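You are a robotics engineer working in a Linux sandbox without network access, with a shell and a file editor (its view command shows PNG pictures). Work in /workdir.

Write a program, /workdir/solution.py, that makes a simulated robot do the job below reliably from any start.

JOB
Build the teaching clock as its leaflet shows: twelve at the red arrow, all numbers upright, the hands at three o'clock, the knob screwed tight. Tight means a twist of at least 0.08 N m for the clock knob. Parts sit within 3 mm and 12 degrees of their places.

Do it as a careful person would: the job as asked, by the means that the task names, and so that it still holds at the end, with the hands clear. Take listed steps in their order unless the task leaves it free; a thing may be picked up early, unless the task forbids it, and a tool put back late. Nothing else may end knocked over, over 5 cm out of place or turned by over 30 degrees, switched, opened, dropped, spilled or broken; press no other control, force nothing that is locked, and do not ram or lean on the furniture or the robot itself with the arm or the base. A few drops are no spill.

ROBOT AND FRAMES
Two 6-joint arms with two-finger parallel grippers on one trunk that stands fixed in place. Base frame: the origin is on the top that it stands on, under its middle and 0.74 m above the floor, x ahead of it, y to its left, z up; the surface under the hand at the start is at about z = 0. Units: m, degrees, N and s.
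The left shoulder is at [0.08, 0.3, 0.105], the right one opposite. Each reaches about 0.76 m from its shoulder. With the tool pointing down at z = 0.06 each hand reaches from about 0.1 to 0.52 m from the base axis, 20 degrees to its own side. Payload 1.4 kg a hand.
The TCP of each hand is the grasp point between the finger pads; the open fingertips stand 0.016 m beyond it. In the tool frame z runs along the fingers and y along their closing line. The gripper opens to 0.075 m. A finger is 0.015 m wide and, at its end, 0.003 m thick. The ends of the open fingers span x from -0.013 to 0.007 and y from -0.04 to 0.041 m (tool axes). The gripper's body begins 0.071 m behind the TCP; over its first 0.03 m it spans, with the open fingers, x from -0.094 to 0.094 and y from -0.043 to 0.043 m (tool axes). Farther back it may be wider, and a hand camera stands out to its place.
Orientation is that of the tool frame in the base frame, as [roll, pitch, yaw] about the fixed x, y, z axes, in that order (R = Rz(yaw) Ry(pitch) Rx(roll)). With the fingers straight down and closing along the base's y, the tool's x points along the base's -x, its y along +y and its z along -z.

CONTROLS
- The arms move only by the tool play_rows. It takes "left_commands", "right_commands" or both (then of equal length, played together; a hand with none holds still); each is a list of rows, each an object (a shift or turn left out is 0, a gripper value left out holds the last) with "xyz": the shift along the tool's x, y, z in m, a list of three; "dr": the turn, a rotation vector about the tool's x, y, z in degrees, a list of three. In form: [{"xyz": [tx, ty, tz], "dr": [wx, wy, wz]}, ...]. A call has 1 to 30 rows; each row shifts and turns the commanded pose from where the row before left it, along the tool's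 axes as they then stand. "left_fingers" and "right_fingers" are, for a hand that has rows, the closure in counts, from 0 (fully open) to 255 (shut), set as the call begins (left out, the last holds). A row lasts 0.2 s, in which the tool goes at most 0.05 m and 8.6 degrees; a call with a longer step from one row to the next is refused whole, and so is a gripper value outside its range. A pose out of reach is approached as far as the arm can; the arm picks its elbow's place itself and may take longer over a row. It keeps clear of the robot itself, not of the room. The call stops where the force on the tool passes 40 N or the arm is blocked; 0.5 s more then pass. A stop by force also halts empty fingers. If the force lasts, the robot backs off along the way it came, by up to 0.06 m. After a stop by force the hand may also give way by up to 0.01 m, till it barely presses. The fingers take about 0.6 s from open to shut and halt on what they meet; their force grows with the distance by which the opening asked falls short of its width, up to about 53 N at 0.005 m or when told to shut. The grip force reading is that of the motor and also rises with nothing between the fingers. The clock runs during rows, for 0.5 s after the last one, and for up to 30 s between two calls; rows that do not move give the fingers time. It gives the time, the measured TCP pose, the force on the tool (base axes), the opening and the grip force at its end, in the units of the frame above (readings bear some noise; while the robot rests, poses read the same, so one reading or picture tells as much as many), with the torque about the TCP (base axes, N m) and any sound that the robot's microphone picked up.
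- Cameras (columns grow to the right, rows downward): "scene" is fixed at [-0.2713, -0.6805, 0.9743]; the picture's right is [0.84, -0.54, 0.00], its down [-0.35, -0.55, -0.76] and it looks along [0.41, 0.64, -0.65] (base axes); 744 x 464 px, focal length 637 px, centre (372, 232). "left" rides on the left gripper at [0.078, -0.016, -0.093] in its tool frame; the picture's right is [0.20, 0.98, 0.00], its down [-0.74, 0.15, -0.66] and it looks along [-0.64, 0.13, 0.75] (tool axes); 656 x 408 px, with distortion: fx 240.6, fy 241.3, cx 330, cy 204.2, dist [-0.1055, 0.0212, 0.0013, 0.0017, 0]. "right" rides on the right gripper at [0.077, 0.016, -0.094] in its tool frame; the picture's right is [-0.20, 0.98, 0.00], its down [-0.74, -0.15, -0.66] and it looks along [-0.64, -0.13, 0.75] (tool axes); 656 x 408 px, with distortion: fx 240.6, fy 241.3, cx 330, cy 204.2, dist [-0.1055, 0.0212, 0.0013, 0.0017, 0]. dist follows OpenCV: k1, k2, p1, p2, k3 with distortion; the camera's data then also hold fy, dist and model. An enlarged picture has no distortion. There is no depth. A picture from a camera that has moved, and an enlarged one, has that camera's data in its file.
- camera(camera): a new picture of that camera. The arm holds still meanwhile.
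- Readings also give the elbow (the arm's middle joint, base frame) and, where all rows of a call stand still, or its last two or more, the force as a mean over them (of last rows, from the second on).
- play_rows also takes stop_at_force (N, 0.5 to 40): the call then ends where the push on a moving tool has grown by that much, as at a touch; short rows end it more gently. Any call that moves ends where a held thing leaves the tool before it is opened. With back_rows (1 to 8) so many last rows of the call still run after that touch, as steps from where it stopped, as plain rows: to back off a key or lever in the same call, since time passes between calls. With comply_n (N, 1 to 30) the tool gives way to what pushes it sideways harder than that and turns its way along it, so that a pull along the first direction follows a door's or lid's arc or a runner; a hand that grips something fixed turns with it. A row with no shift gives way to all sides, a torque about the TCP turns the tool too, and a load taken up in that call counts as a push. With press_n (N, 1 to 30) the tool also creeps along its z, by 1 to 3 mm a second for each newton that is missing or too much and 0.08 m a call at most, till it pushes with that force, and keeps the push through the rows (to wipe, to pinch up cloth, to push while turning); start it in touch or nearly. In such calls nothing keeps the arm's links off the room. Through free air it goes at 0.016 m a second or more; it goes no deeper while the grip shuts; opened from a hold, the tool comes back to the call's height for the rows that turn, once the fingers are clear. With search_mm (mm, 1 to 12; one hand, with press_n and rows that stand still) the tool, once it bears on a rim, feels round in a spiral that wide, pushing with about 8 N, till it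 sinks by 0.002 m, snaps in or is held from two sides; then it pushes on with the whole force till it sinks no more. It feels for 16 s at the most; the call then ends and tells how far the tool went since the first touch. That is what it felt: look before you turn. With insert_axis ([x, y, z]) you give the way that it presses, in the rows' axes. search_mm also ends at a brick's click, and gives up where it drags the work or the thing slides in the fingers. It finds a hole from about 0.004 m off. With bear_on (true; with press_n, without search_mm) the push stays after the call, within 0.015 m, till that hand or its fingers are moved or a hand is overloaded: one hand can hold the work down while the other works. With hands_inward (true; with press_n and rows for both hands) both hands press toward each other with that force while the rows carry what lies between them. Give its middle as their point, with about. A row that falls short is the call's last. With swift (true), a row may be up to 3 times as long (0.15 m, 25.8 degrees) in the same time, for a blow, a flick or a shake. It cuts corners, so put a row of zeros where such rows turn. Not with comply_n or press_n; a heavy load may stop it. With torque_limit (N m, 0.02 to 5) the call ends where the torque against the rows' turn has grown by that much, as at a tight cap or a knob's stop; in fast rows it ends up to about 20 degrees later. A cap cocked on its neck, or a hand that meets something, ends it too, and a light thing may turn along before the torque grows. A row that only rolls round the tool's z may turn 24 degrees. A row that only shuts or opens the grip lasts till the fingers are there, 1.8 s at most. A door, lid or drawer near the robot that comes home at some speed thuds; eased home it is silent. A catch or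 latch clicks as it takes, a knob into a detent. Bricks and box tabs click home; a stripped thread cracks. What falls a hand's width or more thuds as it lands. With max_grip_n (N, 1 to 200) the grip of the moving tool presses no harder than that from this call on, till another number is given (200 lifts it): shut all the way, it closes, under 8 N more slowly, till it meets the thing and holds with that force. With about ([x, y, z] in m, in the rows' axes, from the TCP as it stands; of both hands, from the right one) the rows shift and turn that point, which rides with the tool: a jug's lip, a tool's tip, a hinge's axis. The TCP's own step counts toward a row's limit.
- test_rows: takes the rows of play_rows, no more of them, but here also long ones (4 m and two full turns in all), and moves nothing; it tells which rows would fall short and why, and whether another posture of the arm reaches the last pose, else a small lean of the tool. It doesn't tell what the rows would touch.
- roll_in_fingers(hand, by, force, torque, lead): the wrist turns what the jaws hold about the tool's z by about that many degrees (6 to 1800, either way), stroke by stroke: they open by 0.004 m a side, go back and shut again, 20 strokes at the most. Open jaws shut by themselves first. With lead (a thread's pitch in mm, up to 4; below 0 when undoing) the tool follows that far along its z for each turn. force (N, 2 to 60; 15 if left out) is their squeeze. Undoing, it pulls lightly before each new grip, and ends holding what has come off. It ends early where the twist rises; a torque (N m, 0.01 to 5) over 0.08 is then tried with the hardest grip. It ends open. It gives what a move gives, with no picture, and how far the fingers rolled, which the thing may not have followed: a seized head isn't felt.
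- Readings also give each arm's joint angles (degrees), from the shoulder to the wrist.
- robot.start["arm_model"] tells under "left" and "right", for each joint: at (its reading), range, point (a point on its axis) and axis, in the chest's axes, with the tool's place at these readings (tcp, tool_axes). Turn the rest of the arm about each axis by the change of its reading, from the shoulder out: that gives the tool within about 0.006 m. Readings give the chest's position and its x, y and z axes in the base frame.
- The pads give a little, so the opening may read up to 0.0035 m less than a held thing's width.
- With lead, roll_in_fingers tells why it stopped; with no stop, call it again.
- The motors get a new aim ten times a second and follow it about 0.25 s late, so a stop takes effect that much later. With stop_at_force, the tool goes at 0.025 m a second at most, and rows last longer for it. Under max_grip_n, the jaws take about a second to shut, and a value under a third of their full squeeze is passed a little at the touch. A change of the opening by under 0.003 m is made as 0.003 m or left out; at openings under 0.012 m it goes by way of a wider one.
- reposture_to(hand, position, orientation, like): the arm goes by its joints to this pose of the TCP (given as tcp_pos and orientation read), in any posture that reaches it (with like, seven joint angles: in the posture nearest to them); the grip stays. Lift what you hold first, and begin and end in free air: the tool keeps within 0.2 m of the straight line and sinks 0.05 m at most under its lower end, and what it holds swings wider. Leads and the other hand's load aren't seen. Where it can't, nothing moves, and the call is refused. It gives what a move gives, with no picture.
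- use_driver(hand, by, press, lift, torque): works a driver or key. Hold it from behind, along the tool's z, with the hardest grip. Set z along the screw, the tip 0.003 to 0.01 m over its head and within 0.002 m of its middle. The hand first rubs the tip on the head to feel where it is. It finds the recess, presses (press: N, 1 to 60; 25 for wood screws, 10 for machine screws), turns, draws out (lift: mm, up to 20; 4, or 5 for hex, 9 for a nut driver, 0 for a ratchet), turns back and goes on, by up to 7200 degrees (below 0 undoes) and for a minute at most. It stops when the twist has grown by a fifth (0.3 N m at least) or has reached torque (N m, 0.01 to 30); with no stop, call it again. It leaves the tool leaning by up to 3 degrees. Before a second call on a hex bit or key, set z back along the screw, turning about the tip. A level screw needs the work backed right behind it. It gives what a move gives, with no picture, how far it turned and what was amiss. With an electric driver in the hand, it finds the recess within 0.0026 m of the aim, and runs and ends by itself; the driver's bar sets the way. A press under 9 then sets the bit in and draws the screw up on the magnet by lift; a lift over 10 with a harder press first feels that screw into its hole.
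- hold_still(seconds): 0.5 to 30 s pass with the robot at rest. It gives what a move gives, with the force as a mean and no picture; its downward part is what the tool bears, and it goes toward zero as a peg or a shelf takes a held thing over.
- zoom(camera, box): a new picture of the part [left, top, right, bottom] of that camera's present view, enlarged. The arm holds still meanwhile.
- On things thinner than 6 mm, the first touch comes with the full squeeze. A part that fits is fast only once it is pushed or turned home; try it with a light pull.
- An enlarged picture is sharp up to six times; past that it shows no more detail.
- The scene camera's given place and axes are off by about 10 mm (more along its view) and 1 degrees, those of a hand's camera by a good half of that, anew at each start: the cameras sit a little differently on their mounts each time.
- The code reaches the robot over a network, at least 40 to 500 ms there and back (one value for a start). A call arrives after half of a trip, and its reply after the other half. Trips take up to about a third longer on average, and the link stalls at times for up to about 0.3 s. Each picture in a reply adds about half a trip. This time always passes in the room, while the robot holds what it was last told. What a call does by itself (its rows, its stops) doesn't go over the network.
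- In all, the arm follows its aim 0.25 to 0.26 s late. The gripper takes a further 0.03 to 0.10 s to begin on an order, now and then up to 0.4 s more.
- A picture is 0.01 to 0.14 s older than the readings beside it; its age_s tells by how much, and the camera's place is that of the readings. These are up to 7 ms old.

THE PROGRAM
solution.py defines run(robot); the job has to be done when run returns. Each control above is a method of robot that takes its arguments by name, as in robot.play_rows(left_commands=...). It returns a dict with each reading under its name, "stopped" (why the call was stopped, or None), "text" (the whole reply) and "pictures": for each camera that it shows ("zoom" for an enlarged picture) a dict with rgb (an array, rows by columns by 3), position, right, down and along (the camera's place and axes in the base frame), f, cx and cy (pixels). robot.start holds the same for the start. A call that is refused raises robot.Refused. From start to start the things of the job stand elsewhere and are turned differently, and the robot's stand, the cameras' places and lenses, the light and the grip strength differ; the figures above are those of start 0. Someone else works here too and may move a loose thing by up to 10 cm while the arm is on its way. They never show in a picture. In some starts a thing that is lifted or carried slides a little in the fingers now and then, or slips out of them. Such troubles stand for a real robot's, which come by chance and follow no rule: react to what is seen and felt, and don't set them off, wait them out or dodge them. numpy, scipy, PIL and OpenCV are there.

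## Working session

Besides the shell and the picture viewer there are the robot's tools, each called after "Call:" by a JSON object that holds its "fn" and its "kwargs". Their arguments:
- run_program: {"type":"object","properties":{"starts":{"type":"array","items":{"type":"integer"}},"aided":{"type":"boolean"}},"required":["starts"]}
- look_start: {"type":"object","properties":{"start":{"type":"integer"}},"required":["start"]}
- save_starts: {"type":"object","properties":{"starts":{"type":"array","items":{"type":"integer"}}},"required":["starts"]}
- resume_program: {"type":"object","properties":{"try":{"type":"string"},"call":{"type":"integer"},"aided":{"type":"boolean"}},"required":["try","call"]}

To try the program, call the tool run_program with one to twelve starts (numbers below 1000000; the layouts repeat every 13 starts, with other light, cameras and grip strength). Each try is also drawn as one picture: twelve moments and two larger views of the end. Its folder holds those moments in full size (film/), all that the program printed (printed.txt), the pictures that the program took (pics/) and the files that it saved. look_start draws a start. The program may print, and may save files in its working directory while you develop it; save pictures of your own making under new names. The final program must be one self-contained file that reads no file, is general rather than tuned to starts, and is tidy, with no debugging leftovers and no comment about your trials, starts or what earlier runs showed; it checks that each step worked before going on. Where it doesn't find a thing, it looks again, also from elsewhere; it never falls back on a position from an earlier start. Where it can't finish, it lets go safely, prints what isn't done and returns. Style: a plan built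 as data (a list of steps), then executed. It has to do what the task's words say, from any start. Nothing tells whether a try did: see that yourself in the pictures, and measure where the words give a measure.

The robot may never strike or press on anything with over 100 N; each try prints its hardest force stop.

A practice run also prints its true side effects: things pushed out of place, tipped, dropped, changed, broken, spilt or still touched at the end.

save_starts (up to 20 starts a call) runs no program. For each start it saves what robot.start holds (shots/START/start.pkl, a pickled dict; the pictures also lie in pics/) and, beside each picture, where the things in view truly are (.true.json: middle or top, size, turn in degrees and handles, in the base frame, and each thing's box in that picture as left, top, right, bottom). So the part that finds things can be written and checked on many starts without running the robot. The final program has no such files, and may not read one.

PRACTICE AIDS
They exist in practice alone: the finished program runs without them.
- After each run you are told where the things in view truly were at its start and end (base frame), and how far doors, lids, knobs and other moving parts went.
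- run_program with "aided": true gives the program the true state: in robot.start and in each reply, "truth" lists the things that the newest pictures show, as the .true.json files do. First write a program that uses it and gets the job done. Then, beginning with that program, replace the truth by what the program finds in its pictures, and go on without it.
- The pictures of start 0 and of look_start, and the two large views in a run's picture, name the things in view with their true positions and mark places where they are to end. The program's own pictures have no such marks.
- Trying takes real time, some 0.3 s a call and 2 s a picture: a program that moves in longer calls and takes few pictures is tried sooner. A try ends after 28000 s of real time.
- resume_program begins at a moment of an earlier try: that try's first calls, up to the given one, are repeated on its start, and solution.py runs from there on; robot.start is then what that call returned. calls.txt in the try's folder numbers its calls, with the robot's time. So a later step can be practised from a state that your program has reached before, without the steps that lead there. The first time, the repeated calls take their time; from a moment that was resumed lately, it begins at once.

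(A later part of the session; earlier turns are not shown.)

```bash
cd /workdir; cut -c1-200 src/21_numerals.py | head -30; cat src/30_vision.py src/32_fingers.py
```

```text
# Outlines of the printed numbers: x y x y ... in tenths of a millimetre.
NUMERALS = {
    1: [
        "26 -72 28 -68 28 84 24 90 -6 88 -28 78 -30 74 -28 54 -6 56 -6 54 -4 -68 0 -72",
    ],
    2: [
        "40 -70 50 -67 50 -46 48 -42 -4 -40 36 11 44 34 44 51 40 66 30 77 20 83 2 88 -20 85 -38 75 -48 62 -52 "
        "42 -48 32 -20 33 -14 54 -6 60 6 58 12 47 10 34 2 19 -48 -44 -50 -66 -46 -70",
    ],
    3: [
        "-2 -70 17 -66 31 -58 41 -44 46 -22 42 4 33 18 15 28 45 62 43 88 -45 84 -44 62 6 60 -26 24 -13 10 3 "
        "12 12 6 17 -10 14 -36 6 -42 -5 -44 -14 -38 -19 -18 -48 -18 -46 -36 -41 -48 -32 -58 -20 -66",
    ],
    4: [
        "42 -66 44 -34 56 -28 56 -4 44 2 42 26 38 30 12 28 8 0 -18 0 14 88 8 90 -20 88 -56 -4 -58 -28 -54 -30 "
        "8 -30 8 -34 10 -70 40 -72",
    ],
    5: [
        "-6 -70 18 -68 34 -58 44 -44 48 -28 48 -8 38 18 28 26 14 32 -16 28 -16 58 42 60 44 82 42 88 -40 88 "
        "-50 86 -48 -6 -18 -8 -8 2 0 4 8 0 14 -10 14 -32 4 -42 -8 -40 -18 -24 -48 -24 -48 -36 -40 -50 -32 -60 "
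        "-20 -68",
    ],
    6: [
        "14 -69 32 -60 42 -46 46 -24 42 5 30 23 12 32 -16 28 -16 50 -6 60 2 59 8 55 14 39 38 38 44 41 42 60 "
        "36 72 22 83 0 88 -20 85 -34 78 -46 65 -48 48 -46 -37 -34 -59 -22 -66 -6 -70",
        "-14 -36 -16 -14 -12 2 0 6 10 -1 14 -20 10 -38 -2 -44",
        "-48 -96 46 -96 48 -94 48 -83 42 -81 -50 -81 -52 -92",
    ],


# ---------------------------------------------------------------------------
# Pictures, colours and edges
# ---------------------------------------------------------------------------

TINTS = {
    "grey": (0.0, 0.0), "wood": (0.168, 0.101), "red": (0.40, 0.012), "orange": (0.333, 0.122),
    "yellow": (0.23, 0.244), "green": (-0.152, 0.217), "blue": (-0.216, -0.2),
    "purple": (0.006, -0.204),
}


def tint(rgb):
    """Colour without its brightness, as a point in the hue plane."""
    r, g, b = np.moveaxis(rgb, -1, 0)
    return np.stack([r - (g + b) / 2, 0.866 * (g - b)], -1) / (r + g + b + 6)[..., None]


def likeness(tints, colour):
    """From 0 to 1: how much the tints look like that paint, in light or in shade."""
    aim = np.array(TINTS[colour])
    size = norm(aim)
    along = tints @ aim / size ** 2
    hue = abs(np.arctan2(tints[..., 1] * aim[0] - tints[..., 0] * aim[1], tints @ aim)) / RAD
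    if colour == "wood":
        return np.clip((along - 0.35) / 0.3, 0, 1) * np.clip((12 - hue) / 4, 0, 1)
    least, spread = {"orange": (0.52, 11), "yellow": (0.45, 11), "red": (0.35, 13)}.get(colour, (0.3, 28))
    return np.clip((along - least) / 0.25, 0, 1) * np.clip((spread - hue) / (0.4 * spread), 0, 1)


class View:
    """An undistorted picture, with the camera's pose as well as it is known."""

    def __init__(self, picture, balance=(1, 1, 1)):
        self.rgb = picture["rgb"].astype(np.float32) * np.float32(balance)
        self.f = picture["f"]
        self.centre = np.array([picture["cx"], picture["cy"]]) - 0.5
        self.size = np.array(self.rgb.shape[1::-1])
        axes = np.array([picture["right"], picture["down"], picture["along"]]).T
        self.given = frame(Rotation.from_matrix(axes).as_matrix(), picture["position"])
        self.pose = self.given
        self.hidden = np.zeros(self.rgb.shape[:2], np.uint8)
        self.slope_maps = {}

    def pixels(self, local):
        return self.centre + self.f * local[..., :2] / np.maximum(local[..., 2:], 1e-3)

    def project(self, points):
        return self.pixels(apply(inv(self.pose), points))

    def rays(self, uv):
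        return lift((np.asarray(uv) - self.centre) / self.f, 1.0) @ self.pose[:3, :3].T

    def ground(self, uv, z):
        """Where the rays through these pixels meet the level z."""
        rays, eye = self.rays(uv), self.pose[:3, 3]
        return eye + rays * ((z - eye[2]) / np.minimum(rays[..., 2], -1e-3))[..., None]

    def inside(self, uv, border=0):
        return ((uv >= border) & (uv <= self.size - 1 - border)).all(-1)

    def visible(self, uv):
        return self.inside(uv) & (self.read(uv, self.hidden) == 0)

    def read(self, uv, image=None):
        image = self.rgb if image is None else image
        count = uv.size // 2
        grid = np.zeros((count // 1024 + 1, 1024, 2), np.float32)
        grid.reshape(-1, 2)[:count] = np.clip(uv, -1e4, 1e4).reshape(-1, 2)
        values = cv2.remap(image, grid, None, cv2.INTER_LINEAR, borderMode=cv2.BORDER_REPLICATE)
        return values.reshape((-1,) + image.shape[2:])[:count].reshape(uv.shape[:-1] + image.shape[2:])

    def hide(self, points):
        """Marks the picture as covered by the convex body with these corners."""
        local = apply(inv(self.pose), points)
        if local[:, 2].min() > 0.005:
            hull = cv2.convexHull(np.round(self.pixels(local)).astype(np.int32))
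            cv2.fillConvexPoly(self.hidden, hull, 255)

    def hide_balls(self, spheres):
        local = apply(inv(self.pose), spheres[:, :3])
        ring = heading(np.arange(12) * np.pi / 6)
        for centre, radius in zip(local, spheres[:, 3]):
            if centre[2] > radius + 0.005:
                sideways = np.linalg.svd(centre[None])[2][1:]
                outline = self.pixels(centre + 1.05 * radius * ring @ sideways)
                cv2.fillConvexPoly(self.hidden, np.round(outline).astype(np.int32), 255)

    def slopes(self, blur):
        """How strongly, and which way round, the colours change at each pixel."""
        key = round(blur)
        if key not in self.slope_maps:
            smooth = cv2.GaussianBlur(any_change(self.rgb), (0, 0), max(key, 1))
            down, right = np.gradient(smooth * 2.5 * max(key, 1), axis=(0, 1))
            change = np.stack([(right ** 2 - down ** 2).sum(2), 2 * (right * down).sum(2)], -1)
            self.slope_maps[key] = np.float32(change * (self.hidden == 0)[..., None])
        return self.slope_maps[key]

    def scale(self, point):
        """Pixels a metre at that point."""
        return self.f / apply(inv(self.pose), point)[..., 2]


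class Edges:
    """Points on a thing's edges, in its own frame, all of one look.

    contrast maps colours to a value that is high inside, or to channels that may change either
    way; accept judges the colours found inside and outside; a line is a dark stroke; bulge is
    the radius of a rounded edge, and blur how vague its place is.
    """

    def __init__(self, points, outward, along, contrast, accept=None, weight=1.0, line=False, bulge=0.0, blur=1e-4):
        self.points, self.outward, self.along = points, outward, along
        self.contrast, self.accept = contrast, accept
        self.weight, self.line, self.bulge, self.blur = weight, line, bulge, blur


def level_edges(points, normals, z, *look, **more):
    outward = lift(normals, 0.0)
    return Edges(lift(points, z), outward, np.cross((0, 0, 1), outward), *look, **more)


def find_edges(view, T, edges, reach):
    """Looks across each edge for where it truly lies; T is the thing in the camera's frame."""
    local = apply(T, edges.points)
    uv = view.pixels(local)
    along = unit(view.pixels(local + 1e-4 * edges.along @ T[:3, :3].T) - uv)
    across = along[:, ::-1] * (1, -1)
    outward = view.pixels(local + 1e-4 * edges.outward @ T[:3, :3].T) - uv
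    across *= np.where((across * outward).sum(1) < 0, -1, 1)[:, None]
    scale = view.f / np.maximum(local[:, 2], 0.01)
    swell = edges.bulge * scale
    seen = (local[:, 2] > 0.02) & view.inside(uv, 5) & view.visible(uv + across * swell[:, None])
    if not seen.any():
        return None
    uv, along, across, scale, swell = uv[seen], along[seen], across[seen], scale[seen], swell[seen]
    pitch = np.maximum(np.maximum(reach * scale / 14, 0.00012 * scale), 0.7)
    half = int(np.clip(np.ceil((reach * scale / pitch).max()), 2, 14))
    steps = np.arange(-half - 5, half + 6)
    line = uv[:, None] + across[:, None] * (swell[:, None] + pitch[:, None] * steps)[..., None]
    colours = sum(view.read(line + along[:, None] * (k * pitch)[:, None, None]) for k in (-1.2, 0, 1.2)) / 3
    value = edges.contrast(colours)
    kernel = [1, 1, 0, -1, -2, -1, 0, 1, 1] if edges.line else [1, 1, 0.7, 0, -0.7, -1, -1]
    response = ndimage.correlate1d(value, np.array(kernel) / 2.7, axis=1)[:, 5:-5]
    if response.ndim == 3:
        response = np.log1p(norm(response))
    best = np.argmax(response * (1 - 0.4 * (steps[5:-5] / half) ** 2), 1)
    rows = np.arange(len(uv))
    window = best[:, None] + np.arange(11)
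    near = colours[rows[:, None], window]
    inner, outer = near[:, :2].mean(1), near[:, -2:].mean(1)
    if edges.line:
        depth = np.maximum((inner + outer).sum(1)[:, None] / 2 - near[:, 1:-1].sum(2), 0) ** 2
        fine = depth @ np.arange(-4, 5) / (depth.sum(1) + 1e-6)
    else:
        step = inner - outer
        share = ((near[:, 2:-2] - outer[:, None]) * step[:, None]).sum(2) / ((step ** 2).sum(1)[:, None] + 1e-6)
        fine = np.clip(share, -0.3, 1.3).sum(1) - 3.5
    offset = pitch * (steps[5 + best] + fine)
    good = (response[rows, best] > 0.3) & (abs(fine) < 2) & view.visible(line[rows[:, None], window]).all(1)
    if edges.accept:
        good &= edges.accept(inner, outer)
    return {"points": edges.points[seen], "across": across, "scale": scale, "good": good,
            "at": (uv * across).sum(1) + offset, "weight": np.full(len(uv), edges.weight),
            "noise": np.maximum(0.4, edges.blur * scale)}


class Fit:
    """A thing's pose in the camera's frame, with its information matrix and its support."""

    def __init__(self, pose, information, support, count, scatter):
        self.pose, self.information = pose, information
        self.support, self.count, self.scatter = support, count, scatter


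def fit_pose(view, model, T, reaches, prior=None, worth=40):
    """Pulls the model's edges onto those in the picture.

    T is the thing in the camera's frame; prior(T) gives further residuals, in units of
    their own uncertainty; all edge points together count as worth independent ones.
    """
    probes = nudge(np.eye(6) * 1e-5)
    for reach in reaches:
        found = [find_edges(view, T, e, reach) for e in model(inv(T)[:3, 3], reach) if len(e.points)]
        found = [f for f in found if f]
        if not found:
            return None
        data = {key: np.concatenate([f[key] for f in found]) for key in found[0]}
        expected = data["weight"].sum()
        if data["good"].sum() < 12:
            return None
        data = {key: values[data["good"]] for key, values in data.items()}
        noise = data["noise"]
        limit = np.maximum(0.8 * reach * data["scale"], 3 * noise)
        trust = data["weight"] * min(1.0, worth / data["weight"].sum()) / np.maximum(noise, limit / 8) ** 2

        def misses(pose):
            return (view.pixels(apply(pose, data["points"])) * data["across"]).sum(1) - data["at"]

        for attempt in range(5):
            miss = misses(T)
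            J = np.stack([misses(T @ p) - miss for p in probes], 1) / 1e-5
            cut = np.maximum(limit * (1.6 - 0.25 * attempt), 3 * noise)
            w = trust * np.maximum(1 - (miss / cut) ** 2, 0) ** 2
            information = J.T @ (w[:, None] * J)
            H, g = information + np.diag([1e2] * 3 + [1.0] * 3), J.T @ (w * miss)
            if prior:
                extra = prior(T)
                K = np.stack([prior(T @ p) - extra for p in probes], 1) / 1e-5
                H, g = H + K.T @ K, g + K.T @ extra
            T = T @ nudge(-np.linalg.solve(H, g))
    miss = misses(T)
    close = abs(miss) < 3 * noise
    scatter = np.sqrt(np.mean((miss[close] / data["scale"][close]) ** 2)) if close.any() else 1.0
    return Fit(T, information, data["weight"][close].sum() / expected, int(close.sum()), scatter)


def near_pose(expected, shift, angle):
    """A prior that holds a pose near the expected one (tolerances along its own axes)."""
    back = inv(expected)
    tolerance = np.concatenate([np.broadcast_to(shift, 3), np.broadcast_to(angle, 3)])
    return lambda T: step_of(back @ T) / tolerance


def brightness(colours):
    """Log brightness, scaled so that a clear step is about 1."""
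    return np.log(colours.sum(-1) + 20) / 0.35


def any_change(colours):
    return np.log(colours + 15) / 0.25


def is_plain(colours):
    return norm(tint(colours)) < 0.08


def is_wood(colours):
    return likeness(tint(colours), "wood") > 0.5


# ---------------------------------------------------------------------------
# The board in a picture
# ---------------------------------------------------------------------------

def woodness(colours):
    return np.clip(tint(colours) @ TINTS["wood"] / norm(TINTS["wood"]) ** 2, 0, 1.2)


def board_model(empty):
    """Edges of the board, with the pockets of the numbers in empty."""
    def paper(inner, outer):
        return is_plain(inner) & is_plain(outer)

    def ticks(radius, directions):
        return level_edges(radius * directions, directions[:, ::-1] * (1, -1), DIAL_TOP,
                           lambda c: 2 * brightness(c), paper, line=True, weight=2.0)

    around = heading(np.arange(180) * 2 * RAD)
    minutes = heading(np.arange(60) * 6 * RAD)
    hours = np.delete(minutes[::5], 3, 0)
    dial = level_edges(DIAL_RADIUS * around, around, DIAL_TOP, lambda c: -woodness(c),
                       lambda a, b: is_plain(a) & is_wood(b) & (a.sum(1) > b.sum(1)))
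    arrow = level_edges(*samples(ARROW, 0.002, 0.002), DIAL_TOP, lambda c: likeness(tint(c), "red"),
                        lambda a, b: is_plain(b))
    fixed = [dial, arrow, ticks(0.0595, hours), ticks(0.061, hours)]
    walls, facing = np.zeros((0, 2)), np.zeros((0, 2))
    for number in empty:
        points, normals = samples(grown(OUTLINES[BLOCK_SHAPES[number - 1]], POCKET_PLAY), 0.004, 0.002)
        walls, facing = np.vstack([walls, points + pocket_centre(number)]), np.vstack([facing, normals])

    def model(eye, reach):
        away = ((eye[:2] - BOARD_RADIUS * around) * around).sum(1) < 0
        rim = level_edges(BOARD_RADIUS * around, around, np.where(away, BOARD_TOP - BOARD_BEVEL, BOARD_BEVEL),
                          woodness, lambda a, b: is_wood(a) & is_plain(b), weight=0.4)
        shown = ((walls - eye[:2]) * facing).sum(1) > 0.2 * eye[2]
        pockets = level_edges(walls[shown], facing[shown], BOARD_TOP - BOARD_BEVEL, lambda c: -2 * brightness(c),
                              lambda a, b: is_wood(a) & is_wood(b), weight=0.6)
        return fixed + [rim, pockets] + ([ticks(0.0642, minutes)] if reach < 0.0025 else [])
    return model


# ---------------------------------------------------------------------------
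# Silhouettes, and the fingers in a hand's own picture
# ---------------------------------------------------------------------------

FULL_OPENING, FINGER_END = 0.075, 0.016
FINGER_SECTIONS = [  # z, far x, near x, inner y, outer y
    (0.016, -0.0083, 0.0032, 0.0, 0.0028),
    (-0.010, -0.0285, 0.0035, 0.0, 0.0077),
    (-0.050, -0.0380, 0.0040, 0.002, 0.0247),
    (-0.072, -0.0490, 0.0040, 0.002, 0.0247),
]


def finger_pieces(opening):
    """Convex pieces of both fingers in the tool's frame, from the tips up."""
    rings = [np.array([(near, inner, z), (near, outer, z), (far, 0.002, z), (far, 0.0, z)])
             for z, far, near, inner, outer in FINGER_SECTIONS]
    return [(np.vstack(pair) + (0, opening / 2, 0)) * (1, side, 1)
            for pair in zip(rings, rings[1:]) for side in (1, -1)]


def prism(outline, bottom, top):
    return np.vstack([lift(outline, bottom), lift(outline, top)])


def silhouette(pieces, eye, spacing, inset=0.0, drawn=None):
    """Points on the outline of a body of convex pieces as seen from eye, with their directions."""
    ahead = unit(np.vstack(pieces).mean(0) - eye)
    right = unit(np.cross(ahead, (0.3, 0.9, 0.1)))
    axes = np.stack([right, np.cross(ahead, right)], 1)

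    def seen(points):
        return (points - eye) @ axes / np.maximum((points - eye) @ ahead, 1e-3)[:, None]

    rims = [p[cv2.convexHull(np.float32(1e3 * seen(p)), returnPoints=False)[:, 0]] for p in pieces]
    found = []
    for rim in rims[:drawn]:
        sides = np.roll(rim, -1, 0) - rim
        length = norm(sides)
        total = np.concatenate([[0], np.cumsum(length)])
        at = np.arange(spacing / 2, total[-1], spacing)
        side = np.searchsorted(total, at) - 1
        run = at - total[side]
        along = unit(sides)[side]
        points = rim[side] + along * run[:, None]
        keep = (length[side] < 6 * inset) | ((run > inset) & (run < length[side] - inset))
        for other in rims:
            if other is not rim:
                corners = seen(other)
                beyond = ((seen(points)[:, None] - corners) * edge_normals(corners)).sum(2).max(1)
                keep &= beyond > inset / norm(points - eye)
        outward = unit(np.cross(along, points - eye))
        found.append(np.stack([points, outward, along])[:, keep])
    return np.concatenate(found, 1)


def finger_model(opening):
    pieces = finger_pieces(opening)

    def model(eye, reach):
        points, outward, along = silhouette(pieces, eye, 0.001, 0.0001, drawn=4)
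        bands = [(points[:, 2] > 0.015, 3.0), ((points[:, 2] <= 0.015) & (points[:, 2] > -0.008), 1.0),
                 ((points[:, 2] < -0.014) & (points[:, 2] > -0.035), 0.15)]
        return [Edges(points[band], outward[band], along[band], lambda c: -brightness(c), weight=weight)
                for band, weight in bands]
    return model


def find_fingers(view, expected, opening):
    """The tool's pose in the frame of its camera, from the outline of the fingers."""
    model = finger_model(opening)
    points, outward, _ = silhouette(finger_pieces(opening), inv(expected)[:3, 3], 0.002, 0.0001, drawn=4)
    keep = points[:, 2] > -0.035
    inside, outside = (apply(expected, points[keep] + k * outward[keep]) for k in (-0.001, 0.0012))
    light = cv2.GaussianBlur(brightness(view.rgb), (0, 0), 0.0005 * view.f / expected[2, 3])
    across, deep = np.arange(-0.016, 0.0161, 0.001), np.arange(-0.028, 0.0281, 0.002)
    shifts = np.stack(np.meshgrid(across, across, deep), -1).reshape(-1, 1, 3)
    step = view.read(view.pixels(outside + shifts), light) - view.read(view.pixels(inside + shifts), light)
    start = shifted(expected, *shifts[np.clip(step, -0.5, 1).sum(1).argmax(), 0])
    return fit_pose(view, model, start, [0.002, 0.001, 0.0006], near_pose(start, 0.005, 0.15 * RAD))
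```

```bash
cd /workdir; cat src/34_parts.py src/40_calibration.py src/50_room.py
```

```text
# ---------------------------------------------------------------------------
# The parts, and how they are told apart and located in a picture
# ---------------------------------------------------------------------------

def beyond(points, outline):
    """How far the points lie outside a convex outline."""
    return ((points[..., None, :] - outline) * edge_normals(outline)).sum(-1).max(-1)


class Shape:
    """A kind of part: upright convex prisms on z = 0, with a colour and a seat on the board."""

    def __init__(self, name, colour, outlines, height, seat, rounding, numeral=()):
        self.name, self.colour, self.outlines, self.height = name, colour, outlines, height
        self.seat, self.rounding = seat, rounding
        self.pieces = [prism(o, 0, height) for o in outlines]
        self.corners = np.vstack(self.pieces)
        self.middle = (self.corners.min(0) + self.corners.max(0)) / 2
        self.radius = norm(self.corners - self.middle).max()
        self.numeral = [np.array(stroke.split(), float).reshape(-1, 2) * 1e-4 for stroke in numeral]
        self.is_round = np.ptp(norm(outlines[-1])) < 1e-6 and len(outlines[-1]) > 8
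        self.symmetry = 1 if not numeral else 24 if self.is_round else self.turns_that_fit(outlines[0])
        self.ink = -1 if colour == "yellow" else 1
        rim = []
        for outline in outlines:
            points, normals = samples(outline, 0.0012, 0.0008)
            free = np.all([beyond(points, o) > 0.001 for o in outlines if o is not outline] + [points[:, 0] < 1], 0)
            rim.append(np.stack([points - rounding * normals, normals])[:, free])
        self.rim, self.normals = np.concatenate(rim, 1)
        self.uprights = [corner for o in outlines if len(o) <= 6
                         for corner in zip(grown(o, -0.3 * rounding), np.roll(edge_normals(o), 1, 0), edge_normals(o))
                         if norm(corner[0]) > 0.012]

    @staticmethod
    def turns_that_fit(outline):
        return max(n for n in (1, 2, 4, 6) if beyond(outline @ turn(2, 2 * np.pi / n)[:2, :2], outline).max() < 1e-4)

    def paint(self, colours):
        return likeness(tint(colours), self.colour)

    def model(self, eye, reach):
        """From afar the outline of the paint; from near by every edge, as glare and shade spoil the colour."""
        def against_background(inner, outer):
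            return (self.paint(inner) > 0.5) & (self.paint(outer) < 0.5)

        def painted(inner, outer):
            return self.paint(inner) > 0.3

        def in_view(points):
            at_top = points[:, :2] + (eye - points)[:, :2] * (top - points[:, 2:]) / max(eye[2], 2 * top)
            return np.all([beyond(at_top, outline) > -r for outline in self.outlines], 0)

        r, top = self.rounding, self.height - self.rounding
        facing = (unit(eye - lift(self.rim, top))[:, :2] * self.normals).sum(1)
        overlook = unit(eye - (0, 0, top))[2]
        far, near = facing < 0, facing > 0.06
        foot = (facing > 0.2 * (reach < 0.003)) & in_view(lift(self.rim + r * self.normals, r))
        if reach >= 0.003:
            return [level_edges(self.rim[side], self.normals[side], z, self.paint, against_background, bulge=r)
                    for side, z in ((far, top), (foot, r))]
        face = np.clip(overlook / 0.3, 0, 1)
        edges = [
            level_edges(self.rim[far], self.normals[far], top, any_change, bulge=r, weight=max(face, 0.01), blur=1.5e-4),
            level_edges(self.rim[foot], self.normals[foot], r, any_change, painted, bulge=r, blur=1.5e-4),
            level_edges(self.rim[near] + 0.7 * r * self.normals[near], self.normals[near], top + 0.7 * r,
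                        any_change, weight=0.6 if self.numeral else 0.25, blur=3e-4),
        ]
        for corner, before, after in self.uprights:
            points = lift(np.tile(corner, (int(self.height / 0.0012) - 2, 1)), 0.0)
            points[:, 2] = np.linspace(0.002, self.height - 0.002, len(points))
            shown = np.array([before, after]) @ unit(eye - points.mean(0))[:2]
            if shown.max() > 0.2 and abs(shown).min() > 0.03:
                points = points[in_view(points + lift(2 * r * unit(before + after), 0))]
                outward = np.tile(lift(unit(before + after), 0), (len(points), 1))
                upward = np.tile((0, 0, 1), (len(points), 1))
                edges.append(Edges(points, outward, upward, any_change, weight=0.5, blur=3e-4))
        if self.numeral and face > 0:
            points, normals = map(np.vstack, zip(*[samples(s, 0.001, 0.0003) for s in self.numeral]))
            edges.append(level_edges(points, normals, self.height + 0.0005, lambda c: 2 * self.ink * brightness(c),
                                     weight=0.4 * face, blur=1.5e-4))
        return edges


class Pointer(Shape):
    """A clock hand: a hub with a hole, and a blade whose tip shows best how it is tilted."""

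    def __init__(self, name, colour, length, seat):
        blade = np.array([(0.0065, 0), (0.0065, length - 0.0117), (0, length), (-0.0065, length - 0.0117), (-0.0065, 0)])
        super().__init__(name, colour, [ellipse(0.0128, 0.0128), blade], 0.01, seat, 0.0002)
        self.length = length
        repeats = np.where(self.rim[:, 1] > length - 0.0117, 3, 1)
        self.rim, self.normals = np.repeat(self.rim, repeats, 0), np.repeat(self.normals, repeats, 0)

    def model(self, eye, reach):
        edges = super().model(eye, reach)
        if reach < 0.003 and unit(eye)[2] > 0.5:
            around, bore = heading(np.arange(24) * 15 * RAD), 0.0043
            bottom, top = 0.0008, self.height - 0.0008
            lit = around[norm(bore * around + eye[:2] * (top - bottom) / eye[2]) < bore]
            edges += [level_edges(bore * around, around, top, any_change, weight=0.6, blur=2e-4),
                      level_edges(bore * lit, lit, bottom, any_change, blur=1.5e-4)]
        return edges


class Knob(Shape):
    """Pale and fluted, with a flat disc on top."""

    def model(self, eye, reach):
        around, top = heading(np.arange(48) * 7.5 * RAD), 0.0117
        body = np.vstack([prism(0.0131 * around, 0, 0.0128), lift(top * around, self.height)])
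        outline = silhouette([body], eye, 0.0012)
        if reach >= 0.003:
            return [Edges(*outline, lambda c: 2 * brightness(c), lambda a, b: is_plain(a))]
        near = around[around @ unit(eye)[:2] > -0.2]
        return [Edges(*outline, any_change, lambda a, b: is_plain(a), blur=2.5e-4),
                level_edges(top * near, near, self.height, lambda c: 3 * brightness(c), weight=0.5, blur=1.5e-4)]


def block(number):
    seat = flat(*pocket_centre(number), 0, POCKET_FLOOR)
    return Shape(f"block {number}", BLOCK_COLOURS[number - 1], [OUTLINES[BLOCK_SHAPES[number - 1]]],
                 0.025, seat, 0.0006, NUMERALS.get(number, ()))


BLOCKS = [block(number) for number in range(1, 13)]
HOUR_HAND = Pointer("hour hand", "red", 0.044, flat(0, 0, -np.pi / 2, DIAL_TOP))
MINUTE_HAND = Pointer("minute hand", "blue", 0.065, flat(0, 0, 0, DIAL_TOP + 0.01))
KNOB = Knob("knob", "grey", [ellipse(0.0135, 0.0135)], 0.015, flat(0, 0, 0, DIAL_TOP + 0.021), 0.0005)
POINTERS = [HOUR_HAND, MINUTE_HAND]
SHAPES = BLOCKS + POINTERS + [KNOB]


# ---------------------------------------------------------------------------
# Where the hands and the scene camera truly are, learnt from views of the board
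# ---------------------------------------------------------------------------

ARM_DOUBT = np.concatenate([
    [2 * RAD] * 6, [1.5 * RAD] * 3,  # joint offsets; sag of three joints under their load
    [0.008] * 3, [0.7 * RAD] * 3,  # the foot
    [0.002] * 3, [0.7 * RAD] * 3,  # the tool on its flange
])
SCENE_DOUBT = np.array([0.012, 0.012, 0.025] + [1.2 * RAD] * 3)
POSE_NOISE = np.array([0.0007] * 3 + [0.2 * RAD] * 3)


def bent(q, errors):
    """True joint angles at readings q."""
    upper, fore, hand = np.moveaxis(np.cumsum(q[..., 1:4], -1), -1, 0)
    wrist = 0.17 * np.sin(hand)
    elbow = wrist + 0.49 * np.sin(fore) - 0.14 * np.cos(fore)
    shoulder = elbow + 0.82 * np.sin(upper)
    true = q + errors[:6]
    true[..., 1:4] += np.stack([shoulder, elbow, wrist], -1) * errors[6:9]
    return true


def foot_error(side, errors):
    foot = frame(p=mount_of(side) * (1, 1, 0))
    return foot @ nudge(errors[9:15]) @ inv(foot)


def true_tool(side, q, errors):
    return foot_error(side, errors) @ forward(side, bent(q, errors)) @ nudge(errors[15:])


def readings_for(side, T, errors):
    """The joint readings at which the tool is truly at T."""
    true = inverse(side, inv(foot_error(side, errors)) @ T @ inv(nudge(errors[15:])))
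    q = true - errors[:6]
    for _ in range(3):
        q = q + true - bent(q, errors)
    return q


class Calibration:
    """A Kalman filter over the errors of both arms and of the scene camera, and the board's place."""

    SLOTS = {"left": slice(0, 21), "right": slice(21, 42), "scene": slice(42, 48), "board": slice(48, 51)}

    def __init__(self):
        self.mean = np.zeros(51)
        self.spread = np.diag(np.concatenate([ARM_DOUBT, ARM_DOUBT, SCENE_DOUBT, [1, 1, 1]]) ** 2)

    def errors(self, name, state=None):
        return (self.mean if state is None else state)[self.SLOTS[name]]

    @property
    def board(self):
        return flat(*self.errors("board"))

    def loosen_board(self, shift, angle):
        slot = self.SLOTS["board"]
        self.spread[slot, slot] += np.diag([shift, shift, angle]) ** 2

    def restart_board(self, T):
        self.mean[self.SLOTS["board"]] = T[0, 3], T[1, 3], yaw_of(T)
        self.loosen_board(0.3, 1.0)

    def update(self, pose_at, fit, anchor):
        """Takes in a fit of the board; tells whether it was believable.

        pose_at(state) is the pose of the frame that stands at anchor in the camera's frame.
        """
        def miss(state, seen=fit.pose):
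            return step_of(inv(pose_at(state)) @ flat(*self.errors("board", state)) @ inv(seen) @ anchor)

        blur = np.stack([miss(self.mean, fit.pose @ p) - miss(self.mean) for p in nudge(np.eye(6) * 1e-6)], 1) / 1e-6
        noise = blur @ np.linalg.inv(fit.information + np.eye(6)) @ blur.T + np.diag(POSE_NOISE ** 2)
        state = self.mean
        for _ in range(2):
            here = miss(state)
            H = np.stack([miss(state + d) - here for d in np.eye(51) * 1e-6], 1) / 1e-6
            news = here + H @ (self.mean - state)
            weight = np.linalg.inv(H @ self.spread @ H.T + noise)
            gain = self.spread @ H.T @ weight
            state = self.mean - gain @ news
        self.surprise = news @ weight @ news
        self.news = here
        if self.surprise > 60:
            return False
        self.mean, self.spread = state, self.spread - gain @ H @ self.spread
        self.spread = (self.spread + self.spread.T) / 2
        return True

    def take(self, pose_at, fit, anchor):
        """As update, allowing that the board may have been moved meanwhile."""
        if self.update(pose_at, fit, anchor):
            return True
        before = self.mean.copy(), self.spread.copy()
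        self.restart_board(pose_at(self.mean) @ inv(anchor) @ fit.pose)
        if self.update(pose_at, fit, anchor):
            return True
        self.mean, self.spread = before
        return False


# ---------------------------------------------------------------------------
# What the arms have to keep clear of
# ---------------------------------------------------------------------------

FACES = 24
MAP_CELL, MAP_SPAN = 0.01, np.array([(-0.4, -1.0), (1.1, 1.1)])
MAP = np.stack(np.meshgrid(*[np.arange(a, b, MAP_CELL) for a, b in MAP_SPAN.T], indexing="ij"), -1)
LOWEST, TALLEST = 0.04, 0.28  # of the things that the room's map holds, walls aside


def solid(corners, normals):
    """Planes that enclose the corners and face along the normals."""
    normals = np.resize(normals, (FACES + 1, 3))
    return lift(normals, -(corners @ normals.T).max(0))


def standing_solid(corners):
    """The upright prism round these corners."""
    outline = corners[cv2.convexHull(np.float32(1e3 * corners[:, :2]), returnPoints=False)[:, 0], :2]
    normals = edge_normals(outline)
    longest = np.argsort(-norm(outline - np.roll(outline, -1, 0)))[:8]
    around = heading(np.arange(FACES - 8) * 2 * np.pi / (FACES - 8))
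    return solid(corners, np.vstack([(0, 0, 1), lift(around, 0), lift(normals[longest], 0)]))


def board_solids(board):
    rim = lift(heading(np.arange(FACES) * 2 * np.pi / FACES), 0)
    return [solid(apply(board, prism(ellipse(radius, radius), 0, top)), np.vstack([(0, 0, 1), rim]))
            for radius, top in ((BOARD_RADIUS, BOARD_TOP), (0.004, POST_TOP))]


def solid_gaps(spheres, solids):
    if not len(solids):
        return np.ones(spheres.shape[:-1])
    planes = np.vstack(solids)
    depth = spheres[..., :3] @ planes[:, :3].T + planes[:, 3]
    return depth.reshape(spheres.shape[:-1] + (len(solids), FACES + 1)).max(-1).min(-1) - spheres[..., 3]


def large_patches(mask, share):
    labels, _ = ndimage.label(cv2.morphologyEx(np.uint8(mask), cv2.MORPH_OPEN, np.ones((3, 3), np.uint8)))
    sizes = np.bincount(labels.ravel())
    sizes[0] = 0
    return (sizes > share * mask.size)[labels]


def bare_table(view):
    """Where the picture shows the table, which is a colder grey than walls and paper."""
    smooth = cv2.GaussianBlur(view.rgb, (0, 0), 1.5)
    warm, green = np.moveaxis(tint(smooth) @ np.array([(0.857, -0.515), (0.515, 0.857)]), -1, 0)
    dull = (view.hidden == 0) & (abs(green) < 0.025) & (smooth.mean(-1) > 0.45 * TABLE_GREY)
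    cold = warm[dull & (abs(warm) < 0.012)]
    usual = np.clip(np.median(cold), -0.006, 0.003) if cold.size else 0.0
    return dull & (warm < usual + 0.011) & (warm > usual - 0.025)


def open_ground(view, bare):
    """The bare table, with the small things that lie on it and, from afar, the floor."""
    labels, _ = ndimage.label(~bare & (view.hidden == 0))
    ground = bare.copy()
    for index, window in enumerate(ndimage.find_objects(labels), 1):
        ends = np.array([(w.start, w.stop) for w in window[::-1]]).T
        if np.ptp(ends, axis=0).max() < 0.1 * view.scale(view.ground(ends.mean(0), 0)):
            ground[window] |= labels[window] == index
    if view.pose[2, 3] > 0.7:
        floor = large_patches(likeness(tint(view.rgb), "orange") + woodness(view.rgb) > 0.8, 0.03)
        ground |= cv2.dilate(np.uint8(floor), np.ones((9, 9), np.uint8)) > view.hidden
        return large_patches(ground, 0.005)
    return large_patches(ground, 0.06)


class Room:
    """How high things can stand at most: no higher than the lowest ray that passed on to open ground."""

    def __init__(self):
        self.views = []
        feet = np.vstack([foot_balls(side) for side in SIDES] + [MAST_BALLS[:1]])
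        self.from_feet = (norm(MAP[..., None, :] - feet[:, :2]) - feet[:, 3]).min(-1)
        self.cleared = self.from_feet < 0.02
        self.redraw()

    def redraw(self):
        self.seen = self.from_feet < 0.07
        self.height = np.where(self.seen, 2 * LOWEST, TALLEST)
        self.distance = None
        for view in self.views:
            view.camera.place(view)
            self.carve(view)

    def take(self, view, bare):
        view.inset = cv2.distanceTransform(np.uint8(open_ground(view, bare)), cv2.DIST_L2, 3)
        self.views.append(view)
        self.carve(view)

    def carve(self, view):
        def is_open(z):
            local = apply(inv(view.pose), lift(MAP, z))
            uv = view.pixels(local)
            wide = view.read(uv, view.inset) > view.camera.doubt * view.f
            return wide & view.inside(uv) & (local[..., 2] > 0.03) & (view.rays(uv)[..., 2] < -0.25)

        seen = is_open(0.0)
        self.seen |= seen
        self.height[seen] = 0.0
        for z in np.arange(LOWEST, TALLEST, 0.02):
            self.height[is_open(z) & (self.height > z)] = z
        self.distance = None

    def clear(self, point, radius):
        """Notes that nothing tall stands near that point."""
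        near = norm(MAP - point[:2]) < radius
        if (near & ~self.cleared & (self.height > LOWEST)).any():
            self.distance = None
        self.cleared |= near

    @property
    def indoors(self):
        """The walls lie outside the hull of all ground that is known."""
        cells = np.argwhere(self.seen | self.cleared)[:, ::-1].astype(np.int32)
        return cv2.fillConvexPoly(np.zeros(MAP.shape[:2], np.uint8), cv2.convexHull(cells), 1) > 0

    def gaps(self, spheres):
        if self.distance is None:
            tops = np.where(self.indoors, self.height * (self.height > LOWEST) * ~self.cleared, np.inf)
            self.distance = ndimage.distance_transform_edt(np.arange(0, 0.4, MAP_CELL) + 0.001 > tops[..., None])
        cells = np.moveaxis(spheres[..., :3] - (*MAP_SPAN[0], 0), -1, 0) / MAP_CELL
        return MAP_CELL * ndimage.map_coordinates(self.distance, cells, order=1, mode="nearest") - spheres[..., 3]
```

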